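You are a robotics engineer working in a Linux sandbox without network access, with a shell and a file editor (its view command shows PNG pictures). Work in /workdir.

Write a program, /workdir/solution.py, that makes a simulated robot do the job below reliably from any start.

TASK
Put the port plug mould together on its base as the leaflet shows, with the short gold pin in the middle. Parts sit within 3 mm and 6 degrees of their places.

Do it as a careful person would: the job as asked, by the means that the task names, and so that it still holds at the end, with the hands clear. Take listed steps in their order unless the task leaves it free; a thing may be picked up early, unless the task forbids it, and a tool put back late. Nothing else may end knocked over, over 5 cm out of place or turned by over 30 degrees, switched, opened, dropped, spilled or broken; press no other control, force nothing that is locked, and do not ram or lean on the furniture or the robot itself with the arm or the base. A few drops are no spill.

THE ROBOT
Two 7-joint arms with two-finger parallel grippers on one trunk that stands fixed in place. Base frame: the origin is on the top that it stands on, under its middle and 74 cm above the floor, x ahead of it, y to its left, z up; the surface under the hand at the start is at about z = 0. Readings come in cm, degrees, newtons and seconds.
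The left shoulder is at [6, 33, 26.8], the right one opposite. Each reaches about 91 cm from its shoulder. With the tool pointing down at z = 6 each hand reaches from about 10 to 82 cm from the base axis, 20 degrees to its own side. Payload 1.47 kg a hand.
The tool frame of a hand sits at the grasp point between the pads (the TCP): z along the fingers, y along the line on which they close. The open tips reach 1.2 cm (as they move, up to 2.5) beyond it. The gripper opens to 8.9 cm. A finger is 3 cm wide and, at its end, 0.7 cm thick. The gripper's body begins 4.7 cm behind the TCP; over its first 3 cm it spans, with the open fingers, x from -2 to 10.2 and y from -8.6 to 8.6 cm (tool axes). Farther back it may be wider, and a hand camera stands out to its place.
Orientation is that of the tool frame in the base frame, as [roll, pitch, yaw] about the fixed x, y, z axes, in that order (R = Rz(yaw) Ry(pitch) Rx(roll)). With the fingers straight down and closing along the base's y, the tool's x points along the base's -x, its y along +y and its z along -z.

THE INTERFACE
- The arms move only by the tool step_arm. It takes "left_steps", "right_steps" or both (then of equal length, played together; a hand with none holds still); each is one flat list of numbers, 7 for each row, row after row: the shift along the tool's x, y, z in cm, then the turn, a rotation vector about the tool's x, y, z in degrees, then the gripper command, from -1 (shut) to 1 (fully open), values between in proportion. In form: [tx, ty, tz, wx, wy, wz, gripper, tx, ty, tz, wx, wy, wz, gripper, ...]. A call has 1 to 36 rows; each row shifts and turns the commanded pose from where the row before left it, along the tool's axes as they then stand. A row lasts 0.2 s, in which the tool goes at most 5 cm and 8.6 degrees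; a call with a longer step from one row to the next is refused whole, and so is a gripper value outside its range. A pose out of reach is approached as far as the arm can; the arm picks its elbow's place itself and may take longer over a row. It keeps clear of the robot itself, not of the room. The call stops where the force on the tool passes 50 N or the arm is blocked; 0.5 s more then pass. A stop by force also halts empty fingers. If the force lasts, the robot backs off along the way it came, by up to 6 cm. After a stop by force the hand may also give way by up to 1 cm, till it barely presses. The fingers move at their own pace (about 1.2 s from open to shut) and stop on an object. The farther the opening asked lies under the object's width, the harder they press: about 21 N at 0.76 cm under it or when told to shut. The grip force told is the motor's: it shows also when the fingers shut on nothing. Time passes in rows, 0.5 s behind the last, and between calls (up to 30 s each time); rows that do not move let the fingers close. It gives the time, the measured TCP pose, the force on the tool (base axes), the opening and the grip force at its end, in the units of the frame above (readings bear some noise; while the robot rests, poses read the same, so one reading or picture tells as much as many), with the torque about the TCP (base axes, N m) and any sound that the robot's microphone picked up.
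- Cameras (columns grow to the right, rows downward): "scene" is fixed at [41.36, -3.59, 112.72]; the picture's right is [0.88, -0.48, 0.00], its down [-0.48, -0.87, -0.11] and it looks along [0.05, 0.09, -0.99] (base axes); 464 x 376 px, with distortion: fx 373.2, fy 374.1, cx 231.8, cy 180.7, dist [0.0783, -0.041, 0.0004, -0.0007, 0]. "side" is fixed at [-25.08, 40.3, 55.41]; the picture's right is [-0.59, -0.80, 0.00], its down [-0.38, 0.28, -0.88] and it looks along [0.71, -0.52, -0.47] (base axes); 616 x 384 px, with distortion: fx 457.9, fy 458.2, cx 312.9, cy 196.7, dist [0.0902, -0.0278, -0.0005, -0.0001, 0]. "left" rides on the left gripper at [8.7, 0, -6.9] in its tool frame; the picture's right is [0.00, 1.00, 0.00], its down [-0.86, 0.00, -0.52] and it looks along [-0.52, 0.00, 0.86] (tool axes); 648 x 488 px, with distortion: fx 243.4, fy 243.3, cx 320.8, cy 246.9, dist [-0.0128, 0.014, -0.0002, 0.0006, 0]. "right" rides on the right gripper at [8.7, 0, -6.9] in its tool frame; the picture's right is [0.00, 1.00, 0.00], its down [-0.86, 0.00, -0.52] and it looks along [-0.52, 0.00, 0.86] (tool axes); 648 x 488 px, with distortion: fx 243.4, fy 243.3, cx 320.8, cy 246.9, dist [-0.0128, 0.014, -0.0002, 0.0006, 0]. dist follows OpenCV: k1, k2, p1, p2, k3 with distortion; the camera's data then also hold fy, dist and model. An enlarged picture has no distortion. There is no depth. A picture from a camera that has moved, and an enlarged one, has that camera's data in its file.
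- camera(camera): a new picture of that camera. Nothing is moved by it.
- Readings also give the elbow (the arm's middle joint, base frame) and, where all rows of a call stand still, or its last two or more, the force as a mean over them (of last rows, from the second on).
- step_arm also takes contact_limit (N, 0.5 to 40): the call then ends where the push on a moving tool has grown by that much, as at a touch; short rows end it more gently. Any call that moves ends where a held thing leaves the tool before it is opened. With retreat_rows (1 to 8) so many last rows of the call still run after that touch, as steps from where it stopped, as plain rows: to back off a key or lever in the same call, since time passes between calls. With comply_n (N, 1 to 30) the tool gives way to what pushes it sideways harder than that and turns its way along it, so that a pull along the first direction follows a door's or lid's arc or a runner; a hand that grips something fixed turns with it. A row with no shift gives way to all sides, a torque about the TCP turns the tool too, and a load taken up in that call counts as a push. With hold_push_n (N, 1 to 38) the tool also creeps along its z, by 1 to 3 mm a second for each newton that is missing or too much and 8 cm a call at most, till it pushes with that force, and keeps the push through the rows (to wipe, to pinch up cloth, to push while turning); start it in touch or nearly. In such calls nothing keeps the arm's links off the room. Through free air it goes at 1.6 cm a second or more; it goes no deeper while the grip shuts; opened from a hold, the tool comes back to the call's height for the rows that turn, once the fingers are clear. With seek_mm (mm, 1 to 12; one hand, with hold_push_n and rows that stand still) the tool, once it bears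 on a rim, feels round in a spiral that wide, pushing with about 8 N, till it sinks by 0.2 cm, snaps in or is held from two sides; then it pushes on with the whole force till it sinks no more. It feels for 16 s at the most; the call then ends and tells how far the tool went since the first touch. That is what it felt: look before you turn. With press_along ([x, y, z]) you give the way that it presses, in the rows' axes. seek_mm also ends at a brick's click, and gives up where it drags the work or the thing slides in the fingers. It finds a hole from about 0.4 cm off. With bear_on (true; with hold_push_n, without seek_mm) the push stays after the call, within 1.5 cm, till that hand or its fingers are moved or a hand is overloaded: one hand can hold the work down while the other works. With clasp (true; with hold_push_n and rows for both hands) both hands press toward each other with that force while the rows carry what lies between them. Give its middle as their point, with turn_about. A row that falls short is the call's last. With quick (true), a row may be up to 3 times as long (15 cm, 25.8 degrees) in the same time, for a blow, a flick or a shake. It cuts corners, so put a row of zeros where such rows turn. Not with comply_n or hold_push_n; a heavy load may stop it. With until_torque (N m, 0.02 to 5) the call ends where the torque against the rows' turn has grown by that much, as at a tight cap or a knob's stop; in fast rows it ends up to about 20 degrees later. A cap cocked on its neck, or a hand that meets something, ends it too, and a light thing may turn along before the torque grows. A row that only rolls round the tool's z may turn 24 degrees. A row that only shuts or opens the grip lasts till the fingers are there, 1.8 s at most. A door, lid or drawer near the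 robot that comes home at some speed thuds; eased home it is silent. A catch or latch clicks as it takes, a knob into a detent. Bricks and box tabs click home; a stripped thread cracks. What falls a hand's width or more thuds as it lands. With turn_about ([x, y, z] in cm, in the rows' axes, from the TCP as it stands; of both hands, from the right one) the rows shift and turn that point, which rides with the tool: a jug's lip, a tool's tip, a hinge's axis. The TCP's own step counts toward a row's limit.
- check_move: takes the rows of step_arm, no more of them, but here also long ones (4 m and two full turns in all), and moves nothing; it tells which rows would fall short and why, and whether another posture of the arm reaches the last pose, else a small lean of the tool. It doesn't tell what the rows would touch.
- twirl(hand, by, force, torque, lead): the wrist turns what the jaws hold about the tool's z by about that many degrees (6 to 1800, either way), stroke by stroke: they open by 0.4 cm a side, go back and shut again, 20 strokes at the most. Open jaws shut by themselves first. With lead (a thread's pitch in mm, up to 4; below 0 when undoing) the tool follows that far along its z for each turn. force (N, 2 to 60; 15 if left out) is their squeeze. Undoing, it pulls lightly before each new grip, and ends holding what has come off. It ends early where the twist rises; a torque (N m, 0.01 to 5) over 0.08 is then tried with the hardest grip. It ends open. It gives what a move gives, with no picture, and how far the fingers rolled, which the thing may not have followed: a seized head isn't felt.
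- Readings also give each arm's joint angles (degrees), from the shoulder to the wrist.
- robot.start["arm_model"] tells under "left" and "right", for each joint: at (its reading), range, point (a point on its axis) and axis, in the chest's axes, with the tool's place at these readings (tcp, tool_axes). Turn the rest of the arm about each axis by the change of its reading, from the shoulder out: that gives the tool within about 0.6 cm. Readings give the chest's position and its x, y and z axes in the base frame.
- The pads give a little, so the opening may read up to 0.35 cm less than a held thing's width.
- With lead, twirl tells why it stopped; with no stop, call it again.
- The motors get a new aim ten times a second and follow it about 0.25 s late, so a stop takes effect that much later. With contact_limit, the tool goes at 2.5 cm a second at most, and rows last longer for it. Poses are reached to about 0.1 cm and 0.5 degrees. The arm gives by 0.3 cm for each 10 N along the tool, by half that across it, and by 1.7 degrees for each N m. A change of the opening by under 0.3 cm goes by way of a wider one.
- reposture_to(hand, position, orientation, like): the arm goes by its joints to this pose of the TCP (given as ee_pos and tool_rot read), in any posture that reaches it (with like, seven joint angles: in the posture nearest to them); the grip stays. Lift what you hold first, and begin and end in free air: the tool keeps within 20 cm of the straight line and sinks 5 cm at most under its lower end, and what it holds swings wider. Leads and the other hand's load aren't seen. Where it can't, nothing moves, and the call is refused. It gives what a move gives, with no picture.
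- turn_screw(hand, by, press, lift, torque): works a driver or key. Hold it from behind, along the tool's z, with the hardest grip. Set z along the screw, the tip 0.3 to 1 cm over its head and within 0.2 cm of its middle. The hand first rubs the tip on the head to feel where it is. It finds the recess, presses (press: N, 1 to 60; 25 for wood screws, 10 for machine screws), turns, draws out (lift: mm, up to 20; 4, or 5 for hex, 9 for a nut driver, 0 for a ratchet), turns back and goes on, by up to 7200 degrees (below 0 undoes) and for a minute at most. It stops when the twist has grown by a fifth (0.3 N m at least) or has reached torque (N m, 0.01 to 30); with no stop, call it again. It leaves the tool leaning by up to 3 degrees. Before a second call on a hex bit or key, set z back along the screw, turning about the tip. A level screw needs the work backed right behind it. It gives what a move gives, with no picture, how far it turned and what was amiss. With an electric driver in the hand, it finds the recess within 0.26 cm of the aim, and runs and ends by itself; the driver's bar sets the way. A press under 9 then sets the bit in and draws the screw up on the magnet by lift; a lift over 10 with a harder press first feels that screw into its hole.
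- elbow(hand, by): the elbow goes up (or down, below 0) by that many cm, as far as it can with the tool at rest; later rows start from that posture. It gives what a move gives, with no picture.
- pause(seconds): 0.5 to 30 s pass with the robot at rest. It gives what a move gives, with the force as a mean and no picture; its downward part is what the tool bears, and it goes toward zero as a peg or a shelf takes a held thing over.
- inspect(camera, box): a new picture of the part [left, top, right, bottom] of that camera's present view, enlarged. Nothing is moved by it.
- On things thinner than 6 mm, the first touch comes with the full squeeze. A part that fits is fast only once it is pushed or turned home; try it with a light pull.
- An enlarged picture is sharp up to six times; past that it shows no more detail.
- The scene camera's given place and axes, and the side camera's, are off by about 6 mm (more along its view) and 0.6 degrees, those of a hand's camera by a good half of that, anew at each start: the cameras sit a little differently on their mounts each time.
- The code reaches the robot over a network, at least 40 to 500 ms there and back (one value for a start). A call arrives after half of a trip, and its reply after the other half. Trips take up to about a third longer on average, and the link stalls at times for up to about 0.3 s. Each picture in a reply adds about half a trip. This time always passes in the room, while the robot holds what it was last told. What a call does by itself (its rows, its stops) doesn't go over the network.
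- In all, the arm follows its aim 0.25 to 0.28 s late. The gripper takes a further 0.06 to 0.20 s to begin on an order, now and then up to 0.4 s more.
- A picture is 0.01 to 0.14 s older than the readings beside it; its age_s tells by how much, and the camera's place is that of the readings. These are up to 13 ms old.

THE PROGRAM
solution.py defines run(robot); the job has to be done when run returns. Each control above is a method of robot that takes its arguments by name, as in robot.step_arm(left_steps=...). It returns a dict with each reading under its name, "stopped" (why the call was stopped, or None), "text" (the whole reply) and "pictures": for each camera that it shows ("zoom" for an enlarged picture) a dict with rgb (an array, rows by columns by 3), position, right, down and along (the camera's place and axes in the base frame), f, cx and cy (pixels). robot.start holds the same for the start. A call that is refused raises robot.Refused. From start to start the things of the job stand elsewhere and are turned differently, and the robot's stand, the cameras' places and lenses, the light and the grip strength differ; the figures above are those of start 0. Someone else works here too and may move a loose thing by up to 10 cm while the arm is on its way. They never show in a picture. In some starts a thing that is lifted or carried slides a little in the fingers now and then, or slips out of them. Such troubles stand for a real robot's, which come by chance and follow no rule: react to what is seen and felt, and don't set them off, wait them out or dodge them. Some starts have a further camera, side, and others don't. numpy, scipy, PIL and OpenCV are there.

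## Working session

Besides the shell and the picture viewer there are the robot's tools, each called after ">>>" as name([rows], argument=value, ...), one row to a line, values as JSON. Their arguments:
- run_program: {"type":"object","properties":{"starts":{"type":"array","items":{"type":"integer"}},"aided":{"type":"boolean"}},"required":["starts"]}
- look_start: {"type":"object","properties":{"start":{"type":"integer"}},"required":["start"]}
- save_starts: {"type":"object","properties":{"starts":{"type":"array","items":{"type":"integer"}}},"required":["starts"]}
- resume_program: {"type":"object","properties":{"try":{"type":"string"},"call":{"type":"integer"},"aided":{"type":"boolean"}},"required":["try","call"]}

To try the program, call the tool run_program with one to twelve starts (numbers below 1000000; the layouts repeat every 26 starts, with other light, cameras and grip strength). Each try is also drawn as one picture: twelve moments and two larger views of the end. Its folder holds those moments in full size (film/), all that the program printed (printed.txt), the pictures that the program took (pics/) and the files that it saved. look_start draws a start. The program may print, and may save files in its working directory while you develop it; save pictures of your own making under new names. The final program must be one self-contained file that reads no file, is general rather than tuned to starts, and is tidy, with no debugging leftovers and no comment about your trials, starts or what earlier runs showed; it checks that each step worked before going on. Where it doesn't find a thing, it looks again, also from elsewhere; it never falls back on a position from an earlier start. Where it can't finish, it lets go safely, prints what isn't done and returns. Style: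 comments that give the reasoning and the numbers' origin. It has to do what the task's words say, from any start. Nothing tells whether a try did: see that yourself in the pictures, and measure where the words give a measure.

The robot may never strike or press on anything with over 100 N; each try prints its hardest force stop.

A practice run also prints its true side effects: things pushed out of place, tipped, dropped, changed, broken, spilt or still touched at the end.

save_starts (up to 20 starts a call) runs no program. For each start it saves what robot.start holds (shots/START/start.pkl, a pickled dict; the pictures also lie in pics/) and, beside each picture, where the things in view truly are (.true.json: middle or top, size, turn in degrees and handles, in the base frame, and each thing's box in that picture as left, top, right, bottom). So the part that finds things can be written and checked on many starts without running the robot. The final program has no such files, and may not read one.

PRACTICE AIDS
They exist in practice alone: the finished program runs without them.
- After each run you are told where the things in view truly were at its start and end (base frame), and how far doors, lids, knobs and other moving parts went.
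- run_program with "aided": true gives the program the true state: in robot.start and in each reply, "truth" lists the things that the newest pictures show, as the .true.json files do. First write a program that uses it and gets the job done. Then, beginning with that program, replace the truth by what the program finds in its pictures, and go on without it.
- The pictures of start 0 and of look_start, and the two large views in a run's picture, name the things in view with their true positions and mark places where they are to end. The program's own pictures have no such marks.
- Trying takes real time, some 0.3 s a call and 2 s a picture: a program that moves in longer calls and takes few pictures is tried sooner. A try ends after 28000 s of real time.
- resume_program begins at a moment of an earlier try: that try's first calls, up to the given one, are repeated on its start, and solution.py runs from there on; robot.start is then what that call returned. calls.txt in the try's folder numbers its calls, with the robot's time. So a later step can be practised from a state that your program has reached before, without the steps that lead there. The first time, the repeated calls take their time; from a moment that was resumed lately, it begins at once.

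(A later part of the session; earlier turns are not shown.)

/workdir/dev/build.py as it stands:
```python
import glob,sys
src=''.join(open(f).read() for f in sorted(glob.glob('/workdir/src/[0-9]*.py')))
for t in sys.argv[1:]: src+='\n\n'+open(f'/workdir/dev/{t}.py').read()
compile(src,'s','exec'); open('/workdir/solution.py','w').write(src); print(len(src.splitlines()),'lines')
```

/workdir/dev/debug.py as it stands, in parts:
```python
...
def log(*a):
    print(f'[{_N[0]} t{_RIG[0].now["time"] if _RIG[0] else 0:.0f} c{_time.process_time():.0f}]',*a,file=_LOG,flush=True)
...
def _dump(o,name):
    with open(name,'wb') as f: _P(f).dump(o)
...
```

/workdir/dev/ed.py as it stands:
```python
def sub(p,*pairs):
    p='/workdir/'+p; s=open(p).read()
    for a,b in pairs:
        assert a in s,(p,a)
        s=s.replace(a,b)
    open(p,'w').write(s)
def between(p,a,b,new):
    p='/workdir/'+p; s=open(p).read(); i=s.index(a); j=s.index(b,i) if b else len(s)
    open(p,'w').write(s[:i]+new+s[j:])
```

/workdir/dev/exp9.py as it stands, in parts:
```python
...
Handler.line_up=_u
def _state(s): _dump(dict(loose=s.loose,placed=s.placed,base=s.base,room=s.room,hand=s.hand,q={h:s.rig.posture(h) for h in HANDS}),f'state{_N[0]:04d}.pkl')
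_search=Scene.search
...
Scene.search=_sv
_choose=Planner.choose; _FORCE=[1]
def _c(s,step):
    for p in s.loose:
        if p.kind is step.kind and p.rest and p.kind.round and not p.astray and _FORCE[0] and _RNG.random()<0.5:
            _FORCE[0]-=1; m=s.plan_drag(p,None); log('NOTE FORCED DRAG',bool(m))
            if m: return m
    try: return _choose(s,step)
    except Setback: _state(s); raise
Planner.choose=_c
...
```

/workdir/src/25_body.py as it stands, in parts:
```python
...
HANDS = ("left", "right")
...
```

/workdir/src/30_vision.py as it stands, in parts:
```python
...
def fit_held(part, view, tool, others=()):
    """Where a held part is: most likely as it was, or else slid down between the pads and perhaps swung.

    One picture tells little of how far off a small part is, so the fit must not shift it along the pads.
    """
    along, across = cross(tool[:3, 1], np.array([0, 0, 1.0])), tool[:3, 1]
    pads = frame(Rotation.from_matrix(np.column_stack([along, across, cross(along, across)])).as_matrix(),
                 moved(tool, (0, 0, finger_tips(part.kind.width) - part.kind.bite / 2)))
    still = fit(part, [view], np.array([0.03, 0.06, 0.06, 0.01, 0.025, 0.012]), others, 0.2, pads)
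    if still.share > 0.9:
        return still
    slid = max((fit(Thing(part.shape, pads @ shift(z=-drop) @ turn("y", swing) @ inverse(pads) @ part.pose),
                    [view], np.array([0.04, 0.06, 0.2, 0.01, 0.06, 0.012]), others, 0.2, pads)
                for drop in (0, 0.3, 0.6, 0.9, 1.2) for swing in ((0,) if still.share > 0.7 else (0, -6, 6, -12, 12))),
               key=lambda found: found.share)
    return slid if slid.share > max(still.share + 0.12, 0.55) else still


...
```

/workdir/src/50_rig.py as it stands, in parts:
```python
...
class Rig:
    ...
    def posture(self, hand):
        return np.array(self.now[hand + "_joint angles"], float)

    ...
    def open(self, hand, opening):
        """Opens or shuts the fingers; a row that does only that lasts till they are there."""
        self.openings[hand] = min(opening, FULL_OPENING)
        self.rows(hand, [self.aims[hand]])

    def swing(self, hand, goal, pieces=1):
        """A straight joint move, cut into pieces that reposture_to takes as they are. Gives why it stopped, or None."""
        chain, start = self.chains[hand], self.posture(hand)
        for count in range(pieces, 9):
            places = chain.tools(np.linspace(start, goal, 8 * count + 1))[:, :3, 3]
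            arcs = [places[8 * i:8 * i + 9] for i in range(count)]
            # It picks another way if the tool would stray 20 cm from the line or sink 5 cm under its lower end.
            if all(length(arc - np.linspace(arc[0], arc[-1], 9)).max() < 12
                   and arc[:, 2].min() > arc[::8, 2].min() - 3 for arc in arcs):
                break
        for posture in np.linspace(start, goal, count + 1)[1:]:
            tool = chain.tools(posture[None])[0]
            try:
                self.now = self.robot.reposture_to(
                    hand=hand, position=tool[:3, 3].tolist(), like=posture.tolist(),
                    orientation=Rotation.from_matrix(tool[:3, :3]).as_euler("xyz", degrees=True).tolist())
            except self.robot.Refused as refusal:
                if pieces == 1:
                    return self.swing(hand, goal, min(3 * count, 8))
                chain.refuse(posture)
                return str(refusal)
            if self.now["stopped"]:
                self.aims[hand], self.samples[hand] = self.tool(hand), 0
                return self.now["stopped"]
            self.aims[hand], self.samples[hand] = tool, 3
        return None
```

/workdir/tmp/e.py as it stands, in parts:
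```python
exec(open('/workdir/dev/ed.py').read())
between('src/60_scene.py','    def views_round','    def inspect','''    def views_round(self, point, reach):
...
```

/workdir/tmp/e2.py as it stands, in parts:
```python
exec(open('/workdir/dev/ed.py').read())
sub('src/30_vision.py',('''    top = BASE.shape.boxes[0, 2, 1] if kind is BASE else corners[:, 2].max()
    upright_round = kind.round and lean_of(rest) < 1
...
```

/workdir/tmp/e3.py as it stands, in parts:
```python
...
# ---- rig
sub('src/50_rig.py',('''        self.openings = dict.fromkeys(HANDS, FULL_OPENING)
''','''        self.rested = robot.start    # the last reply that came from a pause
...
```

```bash
cd /workdir && sed -n '/^\[6[01][0-9] /p' runs/025_start1057/log.txt | grep -v " fit " | cut -c1-200 | tail -22; sed -n '/^\[33[34] /p' runs/025_start1061/log.txt | cut -c1-160; ls runs/025_start1061/fits/033[2-4]*
```

```text
[600 t1002 c182] rows l n6 {'contact_limit': 4} (43.21,0.44,10.35 yaw0.4 lean0.4) off [-0.02 -0.05 -0.09] [-0.14  0.05 -0.05] F [-0.3, 0.0, 0.3] w 1.52 q [ 38  14   3 121  -1  45  42] 
[602 t1003 c182] hold [-0.  0. -0.] [ 0.02 -0.11 -0.  ] 0.86 
[604 t1005 c182] rows l n1 {'contact_limit': 4} (43.22,0.45,9.53 yaw0.4 lean0.4) off [ 0.02 -0.03 -0.02] [-0.12  0.15 -0.01] F [-0.4, -0.5, 0.2] w 1.52 q [ 38  15   3 121  -1  44  42] 
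[606 t1008 c182] rows l n4 {'contact_limit': 7} (43.24,0.51,8.74 yaw0.4 lean0.4) off [ 0.04  0.03 -0.01] [-0.12  0.15 -0.01] F [-0.3, -1.0, 0.1] w 1.52 q [ 38  16   3 122  -1  43  42] 
[607 t1009 c182] lowered spring (-3.73,-0.01,5.42 yaw-0.0 lean0.2) off [0.04 0.02] left 1.62 of 2.1 False [0.5 0.3 0.7]
[608 t1011 c182] rows l n4 {'contact_limit': 12} (43.21,0.55,7.21 yaw0.4 lean0.4) off [0.01 0.07 0.31] [-0.12  0.15 -0.01] F [0.8, -0.2, 1.2] w 1.52 q [ 38  18   3 122  -1  40  42] stopped in row 4 (l
[609 t1012 c182] lowered spring (-3.70,-0.05,3.86 yaw-0.0 lean0.2) off [0.01 0.06] left 0.06 of 2.1 True [-0.1  1.   1. ]
[610 t1014 c182] rows l n1  (43.19,0.52,7.21 yaw0.3 lean0.4) off [-0.01  0.04 -0.01] [ 0.18 -0.05 -0.12] F [-0.5, -0.4, 0.1] w 2.38 q [ 38  18   3 122  -2  40  43] 
[611 t1016 c182] rows l n5  (43.18,0.50,9.40 yaw0.3 lean0.3) off [-0.02  0.02 -0.01] [ 0.08 -0.15 -0.12] F [-0.6, 0.9, -0.1] w 2.38 q [ 38  15   3 121  -1  44  42] 
[612 t1018 c182] rows l n7  (43.18,0.60,18.03 yaw0.4 lean0.3) off [-0.01  0.08  0.1 ] [-0.1 -0.1  0.1] F [0.4, 0.0, -0.6] w 2.38 q [ 38   8   4 116  -1  57  42] 
[614 t1019 c182] seated spring [-0.02 -0.02  0.  ] 0.8383838383838383 99 1.0
[614 t1019 c189] === MOVE spring right (-5.32,-17.79,-0.00 yaw0.0 lean0.0) rest 0 tool (-6.94,-17.35,3.17 yaw165.0 lean32.0) seat
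[615 t1029 c189] swing l x1 (45.20,22.53,59.14 yaw-14.9 lean10.0) off [-0.06  0.04  0.03] q [ 21   0  -6  55   0 115   0] dq [ 6  0 -6  0  0  0  0] F [1.4, -0.6, -0.1] w 2.38 
[616 t1030 c189] rows r n1  (45.29,-22.46,59.12 yaw15.1 lean10.0) off [0.01 0.02 0.01] [0.2  0.05 0.14] F [0.3, -0.1, -0.2] w 3.07 q [ 31   0 -16  55   0 115   0] 
[616 t1030 c198] SETBACK no way for the right arm
[617 t1040 c204] === MOVE spring right (-5.32,-17.79,-0.00 yaw0.0 lean0.0) rest 0 tool (-6.94,-17.35,3.17 yaw165.0 lean32.0) seat
[618 t1048 c204] rows r n1  (45.29,-22.46,59.12 yaw15.1 lean10.0) off [0.01 0.02 0.01] [0.2  0.05 0.14] F [-0.1, -0.3, -0.1] w 3.07 q [ 31   0 -16  55   0 115   0] 
[618 t1048 c211] SETBACK no way for the right arm
[619 t1056 c216] === MOVE spring right (-5.32,-17.79,-0.00 yaw0.0 lean0.0) rest 0 tool (-6.94,-17.35,3.17 yaw165.0 lean32.0) seat
[334 t519 c45] fit spring [334] (26.09,-10.78,14.58 yaw100.1 lean0.2) d [-0.01  0.01  0.05] [0.1  0.03 0.01] share 0.69 n48
[334 t519 c45] fit spring [334] (26.10,-10.79,14.59 yaw100.1 lean0.5) d [ 0.01 -0.    0.05] [-0.22 -0.03 -0.01] share 0.72 n47
[334 t519 c45] fit spring [334] (26.06,-10.64,14.60 yaw100.1 lean5.0) d [-0.   -0.02 -0.01] [-0.79 -0.17  0.01] share 0.56 n52
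[334 t519 c45] fit spring [334] (26.13,-10.99,14.49 yaw100.1 lean7.4) d [ 0.01 -0.03  0.03] [-1.21 -0.24  0.01] share 0.84 n43
[334 t519 c45] fit spring [334] (26.05,-10.52,14.65 yaw100.1 lean10.1) d [ 0.01 -0.04 -0.07] [-1.65 -0.32 -0.01] share 0.49 n57
[334 t519 c45] fit spring [334] (26.16,-11.11,14.49 yaw100.1 lean11.6) d [-0.    0.02  0.08] [0.58 0.07 0.01] share 0.90 n40
[334 t519 c45] fit spring [334] (26.10,-10.76,14.35 yaw100.1 lean0.6) d [0.   0.03 0.12] [ 0.72  0.11 -0.01] share 0.73 n51
[334 t519 c45] fit spring [334] (26.08,-10.60,14.34 yaw100.1 lean6.3) d [0.01 0.02 0.02] [ 0.46  0.1  -0.02] share 0.68 n56
[334 t519 c45] fit spring [334] (26.13,-10.97,14.15 yaw100.1 lean6.8) d [ 0.   -0.02 -0.01] [-0.61 -0.12  0.  ] share 0.57 n47
[334 t519 c45] fit spring [334] (26.05,-10.46,14.38 yaw100.1 lean12.2) d [ 0.01  0.01 -0.04] [ 0.44  0.09 -0.02] share 0.66 n65
[334 t519 c45] fit spring [334] (26.16,-11.14,14.12 yaw100.1 lean12.6) d [ 0.01 -0.01  0.01] [-0.36 -0.05 -0.01] share 0.57 n47
[334 t519 c45] fit spring [334] (26.09,-10.77,13.93 yaw100.1 lean0.3) d [-0.01  0.01  0.  ] [0.41 0.06 0.02] share 0.40 n60
[334 t519 c45] fit spring [334] (26.07,-10.61,14.03 yaw100.1 lean6.0) d [0.   0.01 0.01] [ 0.22  0.01 -0.01] share 0.37 n63
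[334 t519 c45] fit spring [334] (26.13,-10.89,13.89 yaw100.1 lean4.8) d [-0.    0.06  0.03] [ 1.38  0.21 -0.01] share 0.39 n54
[334 t519 c45] fit spring [334] (26.04,-10.50,14.09 yaw100.1 lean11.0) d [ 0.   -0.03 -0.03] [-0.81 -0.17 -0.  ] share 0.42 n67
[334 t519 c45] fit spring [334] (26.17,-11.16,13.80 yaw100.1 lean13.2) d [ 0.01 -0.04 -0.01] [-0.94 -0.17  0.  ] share 0.48 n54
[334 t519 c46] fit spring [334] (26.12,-10.80,13.63 yaw100.1 lean0.8) d [ 0.03 -0.02 -0.01] [-0.52 -0.11 -0.04] share 0.41 n64
[334 t519 c46] fit spring [334] (26.07,-10.61,13.82 yaw100.1 lean6.0) d [0.   0.01 0.1 ] [ 0.21 -0.01 -0.01] share 0.38 n68
[334 t519 c46] fit spring [334] (26.14,-10.99,13.60 yaw100.1 lean7.1) d [ 0.01 -0.04  0.04] [-0.84 -0.13 -0.01] share 0.41 n61
[334 t519 c46] fit spring [334] (26.04,-10.49,13.90 yaw100.1 lean11.4) d [-0.01 -0.02  0.08] [-0.44 -0.1   0.  ] share 0.40 n70
[334 t519 c46] fit spring [334] (26.16,-11.14,13.60 yaw100.1 lean12.5) d [ 0.   -0.01  0.09] [-0.3  -0.07  0.  ] share 0.38 n58
[334 t519 c46] fit spring [334] (26.12,-10.76,13.37 yaw100.1 lean0.2) d [0.02 0.02 0.04] [ 0.31  0.05 -0.04] share 0.41 n69
[334 t519 c46] fit spring [334] (26.08,-10.60,13.43 yaw100.1 lean6.3) d [0.01 0.03 0.01] [ 0.51  0.06 -0.03] share 0.38 n71
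[334 t519 c46] fit spring [334] (26.14,-10.99,13.21 yaw100.1 lean7.0) d [ 0.01 -0.04 -0.05] [-0.75 -0.18 -0.  ] share 0.35 n66
[334 t519 c46] fit spring [334] (26.04,-10.50,13.48 yaw100.1 lean11.2) d [-0.   -0.03 -0.05] [-0.59 -0.12  0.  ] share 0.43 n79
[334 t519 c46] fit spring [334] (26.17,-11.16,13.24 yaw100.1 lean12.9) d [ 0.01 -0.04  0.03] [-0.71 -0.14 -0.  ] share 0.48 n61
[334 t519 c46] hold [ 0.3  -0.   -0.14] [ 0.02 11.42 -0.02] 0.90 SLID
runs/025_start1061/fits/0334.pkl
runs/025_start1061/fits/0334_0250_spring.jpg
runs/025_start1061/fits/0334_0251_spring.jpg
runs/025_start1061/fits/0334_0252_spring.jpg
runs/025_start1061/fits/0334_0253_spring.jpg
runs/025_start1061/fits/0334_0254_spring.jpg
runs/025_start1061/fits/0334_0255_spring.jpg
runs/025_start1061/fits/0334_0256_spring.jpg
runs/025_start1061/fits/0334_0257_spring.jpg
runs/025_start1061/fits/0334_0258_spring.jpg
runs/025_start1061/fits/0334_0259_spring.jpg
runs/025_start1061/fits/0334_0260_spring.jpg
runs/025_start1061/fits/0334_0261_spring.jpg
runs/025_start1061/fits/0334_0262_spring.jpg
runs/025_start1061/fits/0334_0263_spring.jpg
runs/025_start1061/fits/0334_0264_spring.jpg
runs/025_start1061/fits/0334_0265_spring.jpg
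runs/025_start1061/fits/0334_0266_spring.jpg
runs/025_start1061/fits/0334_0267_spring.jpg
runs/025_start1061/fits/0334_0268_spring.jpg
runs/025_start1061/fits/0334_0269_spring.jpg
runs/025_start1061/fits/0334_0270_spring.jpg
runs/025_start1061/fits/0334_0271_spring.jpg
runs/025_start1061/fits/0334_0272_spring.jpg
runs/025_start1061/fits/0334_0273_spring.jpg
runs/025_start1061/fits/0334_0274_spring.jpg
runs/025_start1061/fits/0334_0275_spring.jpg
```

```bash
cd /workdir && python3 - <<'EOF'
import glob,cv2,numpy as np
fs=['runs/025_start1061/fits/0334_0250_spring.jpg','runs/025_start1061/fits/0334_0255_spring.jpg']+sorted(glob.glob('runs/025_start1061/fits/0314*'))[:1]+sorted(glob.glob('runs/025_start1061/fits/0338*'))[:1]
ims=[cv2.resize(cv2.imread(f),(520,390)) for f in fs]
cv2.imwrite('/workdir/tmp/a.png',np.vstack([np.hstack(ims[:2]),np.hstack(ims[2:4])]))
EOF
grep -h "SLID" runs/02[1235]*/log.txt | cut -c1-110 | head -70
```

```text
[341 t426 c39] hold [ 0.15 -0.01 -0.05] [-0.07  5.45  0.02] 0.87 SLID
[755 t1201 c112] hold [-0.12 -0.02 -0.01] [-0.01 -1.54  0.01] 0.99 SLID
[523 t655 c104] hold [ 0.22 -0.   -0.05] [-0.02  7.51  0.02] 0.80 SLID
[563 t706 c109] hold [0.   0.02 0.  ] [ 0.02 -0.04  0.08] 0.53 SLID
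[486 t666 c82] hold [-0.01 -0.02  0.35] [ 0.01 -1.19 -0.02] 0.95 SLID
[802 t1112 c166] hold [-0.21  0.   -0.13] [ 0.05 -6.43 -0.03] 0.79 SLID
[413 t595 c66] hold [-0.46  0.    0.2 ] [ 0.11  0.12 -0.05] 1.00 SLID
[891 t1312 c142] hold [-0.   -0.01 -0.03] [ 0.    0.23 -0.  ] 0.45 SLID
[895 t1319 c143] hold [ 0.27  0.01 -0.1 ] [ 0.01 10.7  -0.  ] 0.61 SLID
[996 t1456 c153] hold [ 0.06 -0.01 -0.19] [ 0.    2.39 -0.  ] 1.00 SLID
[1043 t1513 c155] hold [ 0.06 -0.   -0.2 ] [ 0.01  3.08 -0.  ] 0.86 SLID
[1173 t1676 c162] hold [ 0.    0.   -0.16] [ 0.01  0.44 -0.  ] 0.98 SLID
[1345 t1895 c170] hold [ 0.07 -0.   -0.24] [ 0.01  3.15 -0.  ] 0.82 SLID
[473 t579 c90] hold [-0.15 -0.   -0.02] [ 0.01 -4.12 -0.  ] 0.93 SLID
[1048 t1430 c182] hold [-0.12  0.02 -0.01] [-0.32 -1.52 -0.01] 0.95 SLID
[316 t517 c57] hold [-0.16  0.02 -0.05] [ 0.03 -6.16 -0.  ] 0.85 SLID
[730 t1247 c118] hold [-0.13  0.    0.03] [-0.17 -1.34 -0.  ] 0.95 SLID
[854 t1009 c150] hold [-0.06  0.    0.3 ] [0.02 0.38 0.  ] 0.98 SLID
[509 t737 c212] hold [ 0.2   0.   -0.06] [ 0.01  7.14 -0.02] 0.80 SLID
[516 t747 c214] hold [-0.16  0.01  0.05] [-0.02 -5.74  0.  ] 0.75 SLID
[529 t850 c124] hold [-0.05  0.    0.2 ] [ 0.    6.85 -0.01] 0.89 SLID
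[654 t1076 c169] hold [-0.13  0.    0.27] [-0.04 -3.12  0.02] 0.99 SLID
[942 t1531 c204] hold [-0.01  0.    0.51] [ 0.06 -0.13 -0.07] 0.96 SLID
[434 t573 c104] hold [-0.52  0.01 -0.15] [  0.03 -12.47  -0.04] 0.75 SLID
[230 t351 c58] hold [-0.13 -0.   -0.03] [  0.01 -13.32  -0.  ] 0.94 SLID
[352 t562 c77] hold [-0.08  0.    0.18] [-0.03 -0.75  0.  ] 0.93 SLID
[149 t183 c36] hold [ 0.03 -0.    0.17] [ 0.12  6.95 -0.13] 0.81 SLID
[862 t1024 c124] hold [-0.13 -0.    0.02] [ 0.12 -1.48  0.  ] 0.97 SLID
[1074 t1582 c182] hold [-0.    0.01 -0.01] [-0.   -0.33  0.03] 0.53 SLID
[1118 t1652 c188] hold [-0.21 -0.02  0.1 ] [ 0.2  -1.85 -0.08] 0.92 SLID
[1150 t1700 c190] hold [-0.13 -0.02  0.03] [ 0.24 -1.34  0.  ] 0.97 SLID
[496 t834 c169] hold [-0.32  0.01  0.12] [  0.06 -11.4   -0.07] 0.92 SLID
[648 t1113 c223] hold [ 0.3  -0.   -0.16] [ 0.   11.56  0.01] 0.73 SLID
[761 t908 c103] hold [ 0. -0.  0.] [-0.  0.  0.] 0.00 SLID
[802 t968 c111] hold [-0.32 -0.02  0.31] [ 0.21  0.95 -0.12] 0.96 SLID
[1091 t1372 c160] hold [-0.14  0.03 -0.02] [-0.23 -1.75 -0.01] 0.96 SLID
[349 t428 c55] hold [-0.15  0.01  0.06] [ 0.01 -5.16 -0.  ] 0.84 SLID
[334 t519 c46] hold [ 0.3  -0.   -0.14] [ 0.02 11.42 -0.02] 0.90 SLID
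[355 t462 c49] hold [0.06 0.01 0.25] [-0.01 -0.46  0.  ] 0.75 SLIDTraceback (most recent call last):
  File "<stdin>", line 3, in <module>
cv2.error: OpenCV(4.12.0) /io/opencv/modules/imgproc/src/resize.cpp:4208: error: (-215:Assertion failed) !ssize.empty() in function 'resize'
```

View /workdir/tmp/a.png

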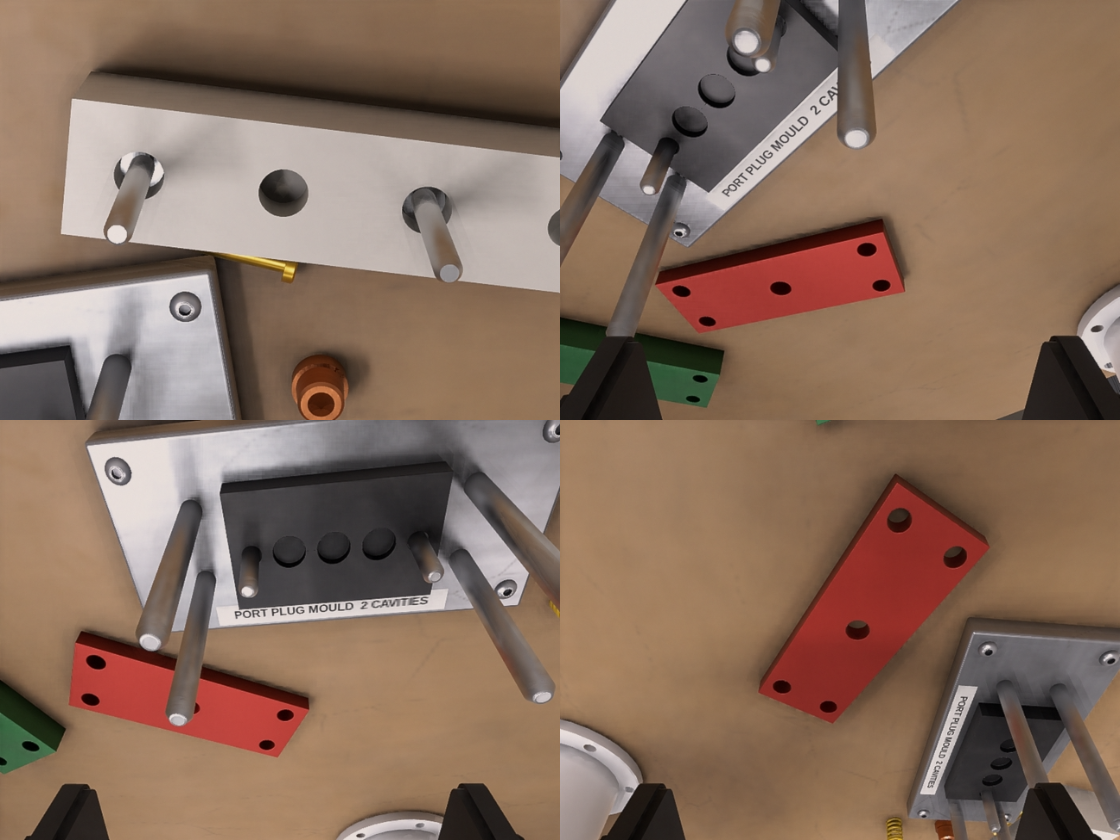

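```bash
cd /workdir && python3 - <<'EOF'
import glob,cv2,numpy as np
fs=['runs/025_start1061/fits/0334_0250_spring.jpg','runs/025_start1061/fits/0334_0255_spring.jpg']+sorted(glob.glob('runs/025_start1061/fits/0314*jpg'))[:1]+sorted(glob.glob('runs/025_start1061/fits/0338*jpg'))[:1]
ims=[cv2.resize(cv2.imread(f),(520,390)) for f in fs]
cv2.imwrite('/workdir/tmp/a.png',np.vstack([np.hstack(ims[:2]),np.hstack(ims[2:4])]))
EOF
```

```text
(no output)
```

View /workdir/tmp/a.png

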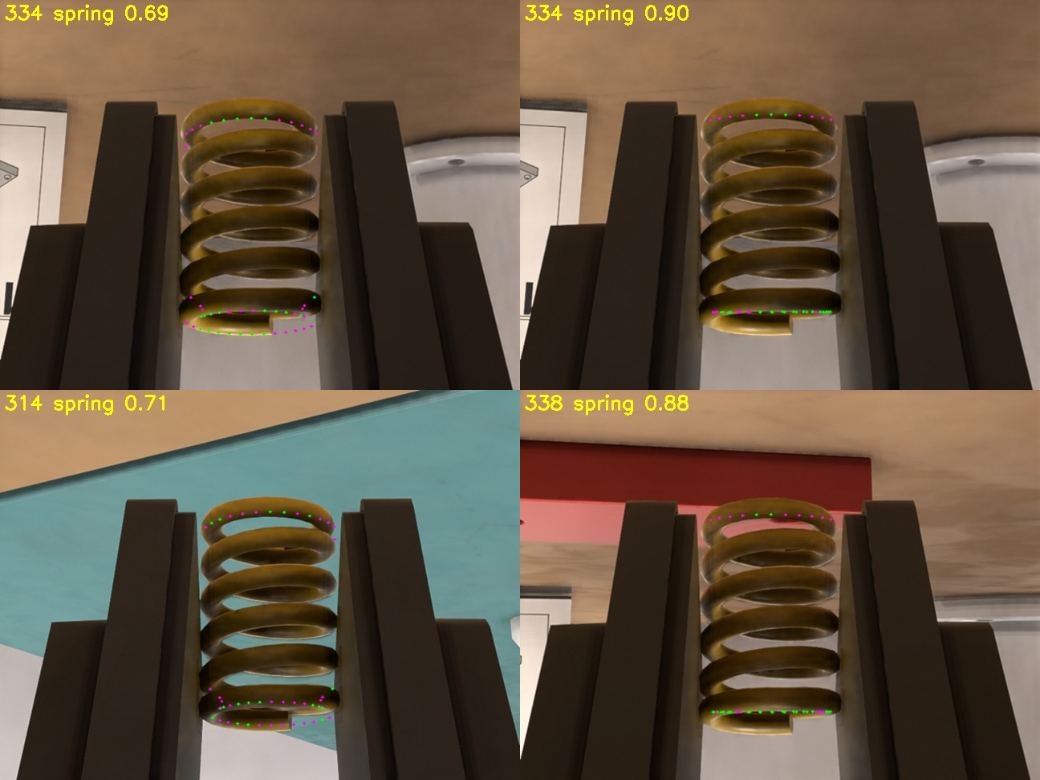

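```bash
cd /workdir && python3 - <<'EOF'
import glob,re
for f in sorted(glob.glob('runs/02[1235]*/log.txt')):
    L=open(f).read().split('\n')
    for i,l in enumerate(L):
        if 'SLID' in l:
            m=re.findall(r'\[([^\]]*)\]',l); sw=float(m[2].split()[1])
            if abs(sw)>2.5 or 'x' in l:
                j=max(k for k in range(i) if '=== MOVE' in L[k]); n=m[0].split()[0]
                first=next(x for x in L[:i] if x.startswith('['+n+' ') and ' fit ' in x)
                print(f.split('/')[1],n,L[j].split('MOVE ')[1][:14],'lean',re.findall(r'lean([\d.]+)',L[j])[1],l.split('hold')[1],first.split('share')[1])
EOF
```

```text
021_start101 341 spring right ( lean 15.0  [ 0.15 -0.01 -0.05] [-0.07  5.45  0.02] 0.87 SLID  0.70 n63
022_start1009 523 spring left (8 lean 32.0  [ 0.22 -0.   -0.05] [-0.02  7.51  0.02] 0.80 SLID  0.65 n49
022_start1011 802 spacer block l lean 30.0  [-0.21  0.   -0.13] [ 0.05 -6.43 -0.03] 0.79 SLID  0.08 n86
022_start1013 895 core insert ri lean 0.0  [ 0.27  0.01 -0.1 ] [ 0.01 10.7  -0.  ] 0.61 SLID  0.45 n62
022_start1013 1043 core insert ri lean 0.0  [ 0.06 -0.   -0.2 ] [ 0.01  3.08 -0.  ] 0.86 SLID  0.43 n65
022_start1013 1345 core insert ri lean 0.0  [ 0.07 -0.   -0.24] [ 0.01  3.15 -0.  ] 0.82 SLID  0.43 n65
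023_start1016 473 spring right ( lean 32.0  [-0.15 -0.   -0.02] [ 0.01 -4.12 -0.  ] 0.93 SLID  0.49 n43
023_start1017 316 spring right ( lean 0.0  [-0.16  0.02 -0.05] [ 0.03 -6.16 -0.  ] 0.85 SLID  0.55 n65
023_start1022 509 spring left (8 lean 32.0  [ 0.2   0.   -0.06] [ 0.01  7.14 -0.02] 0.80 SLID  0.66 n50
023_start1022 516 spring left (8 lean 32.0  [-0.16  0.01  0.05] [-0.02 -5.74  0.  ] 0.75 SLID  0.60 n45
023_start1023 529 spring left (5 lean 60.0  [-0.05  0.    0.2 ] [ 0.    6.85 -0.01] 0.89 SLID  0.63 n46
023_start1023 654 spacer block l lean 30.0  [-0.13  0.    0.27] [-0.04 -3.12  0.02] 0.99 SLID  0.41 n76
023_start1025 434 ejector pin le lean 60.0  [-0.52  0.01 -0.15] [  0.03 -12.47  -0.04] 0.75 SLID  0.59 n27
023_start1026 230 gold pin left  lean 15.0  [-0.13 -0.   -0.03] [  0.01 -13.32  -0.  ] 0.94 SLID  0.38 n32
025_start1053 149 ejector plate  lean 45.0  [ 0.03 -0.    0.17] [ 0.12  6.95 -0.13] 0.81 SLID  0.26 n89
025_start1057 496 ejector pin ri lean 60.0  [-0.32  0.01  0.12] [  0.06 -11.4   -0.07] 0.92 SLID  0.61 n23
025_start1057 648 spring right ( lean 32.0  [ 0.3  -0.   -0.16] [ 0.   11.56  0.01] 0.73 SLID  0.59 n44
025_start1060 349 spring left (9 lean 15.0  [-0.15  0.01  0.06] [ 0.01 -5.16 -0.  ] 0.84 SLID  0.67 n42
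025_start1061 334 spring left (8 lean 32.0  [ 0.3  -0.   -0.14] [ 0.02 11.42 -0.02] 0.90 SLID  0.69 n48
```

```bash
cd /workdir && python3 - <<'EOF'
import glob,cv2,numpy as np,re
ims=[]
for run,n in (('023_start1025',434),('023_start1026',230),('025_start1057',496)):
    fs=sorted(glob.glob(f'runs/{run}/fits/{n:04d}*jpg'))
    sh=[float(l.split('share ')[1].split()[0]) for l in open(f'runs/{run}/log.txt') if l.startswith(f'[{n} ') and ' fit ' in l]
    print(len(fs),len(sh))
    ims.append(np.vstack([cv2.resize(cv2.imread(f),(400,300)) for f in (fs[0],fs[int(np.argmax(sh))])]))
cv2.imwrite('/workdir/tmp/a.png',np.hstack(ims))
EOF
for a in 023_start1025:43 023_start1026:23 025_start1057:49; do grep -E "^\[${a#*:}[0-9] |^\[$((${a#*:}+1))[0-9] " runs/${a%:*}/log.txt | grep -E "hold |MOVE|SETBACK|lowered" | cut -c1-150; echo; done
```

```text
26 26
26 26
26 26
[430 t568 c103] hold [-0. -0. -0.] [-0.03 -0.04  0.04] 0.73 
[434 t573 c104] hold [-0.52  0.01 -0.15] [  0.03 -12.47  -0.04] 0.75 SLID
[441 t586 c105] === MOVE ejector pin left (41.61,28.53,-0.00 yaw-159.9 lean0.0) rest 0 tool (41.61,28.53,7.41 yaw5.1 lean0.0) seat

[230 t351 c58] hold [-0.13 -0.   -0.03] [  0.01 -13.32  -0.  ] 0.94 SLID
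[234 t358 c58] hold [-0.01 -0.01  0.  ] [ 0.02 -0.08 -0.01] 0.77 
[239 t368 c60] hold [-0. -0.  0.] [ 0.01 -0.02  0.  ] 0.67 

[492 t825 c168] hold [-0.01 -0.01  0.  ] [-0.1  -0.02  0.09] 0.78 
[496 t834 c169] hold [-0.32  0.01  0.12] [  0.06 -11.4   -0.07] 0.92 SLID
[500 t841 c169] hold [ 0.  0. -0.] [ 0.01  0.11 -0.01] 0.92 
[507 t855 c170] === MOVE ejector pin right (31.91,20.51,0.00 yaw-179.9 lean0.0) rest 0 tool (31.91,20.51,7.41 yaw15.1 lean0.0) seat
```

View /workdir/tmp/a.png

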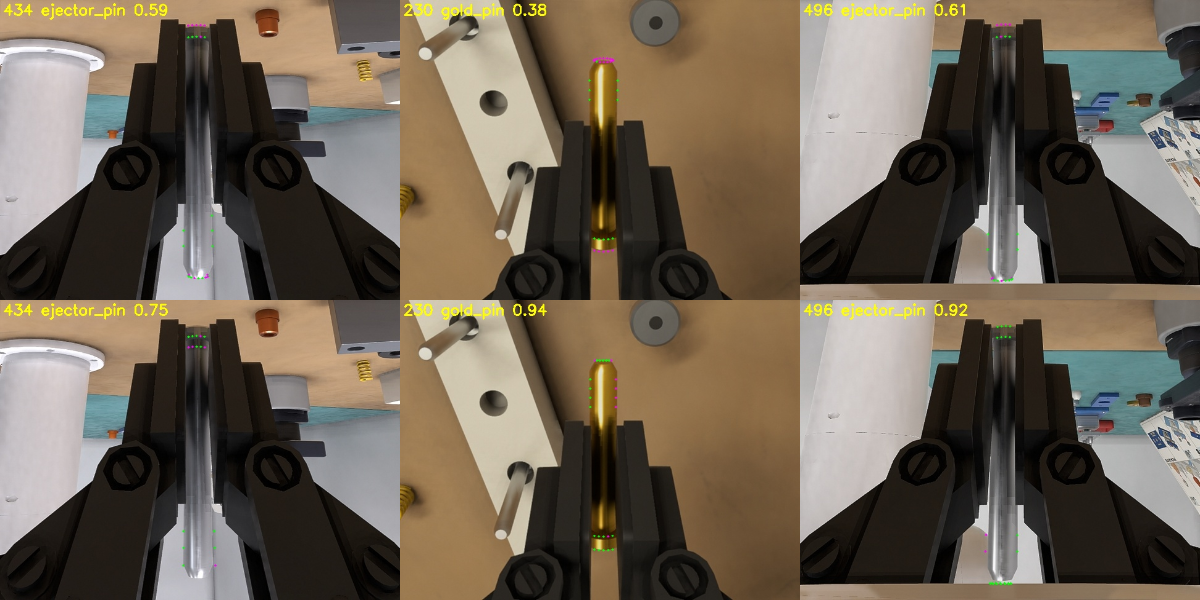

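```bash
cd /workdir && cp -r src src_bak8 && python3 - <<'EOF'
exec(open('dev/ed.py').read())
sub('src/30_vision.py',("""    return slid if slid.share > max(still.share + 0.12, 0.55) else still
""","""    # The best of so many fits is better by chance alone, the more so the fewer points there are.
    return slid if slid.share > max(still.share + max(0.12, 1.6 / math.sqrt(slid.count + 1)), 0.55) else still
"""))
sub('src/50_rig.py',("""                if pieces == 1:
""","""                if count < 8:
"""))
sub('dev/exp9.py',("""def _state(s): _dump(dict(loose=s.loose,placed=s.placed,base=s.base,room=s.room,hand=s.hand,q={h:s.rig.posture(h) for h in HANDS}),f'state{_N[0]:04d}.pkl')""",
"""def _state(s,loose=None): _dump(dict(loose=loose or s.loose,placed=s.placed,base=s.base,room=s.room,hand=s.hand,q={h:s.rig.posture(h) for h in HANDS}),f'state{_N[0]:04d}.pkl')"""),
("_FORCE=[1]","_FORCE=[0]"),
("""    try: return _choose(s,step)
    except Setback: _state(s); raise""","""    loose=list(s.loose)
    try: return _choose(s,step)
    except Setback: _state(s,loose); raise"""))
EOF
python3 dev/build.py debug exp9
```

```text
2686 lines
```

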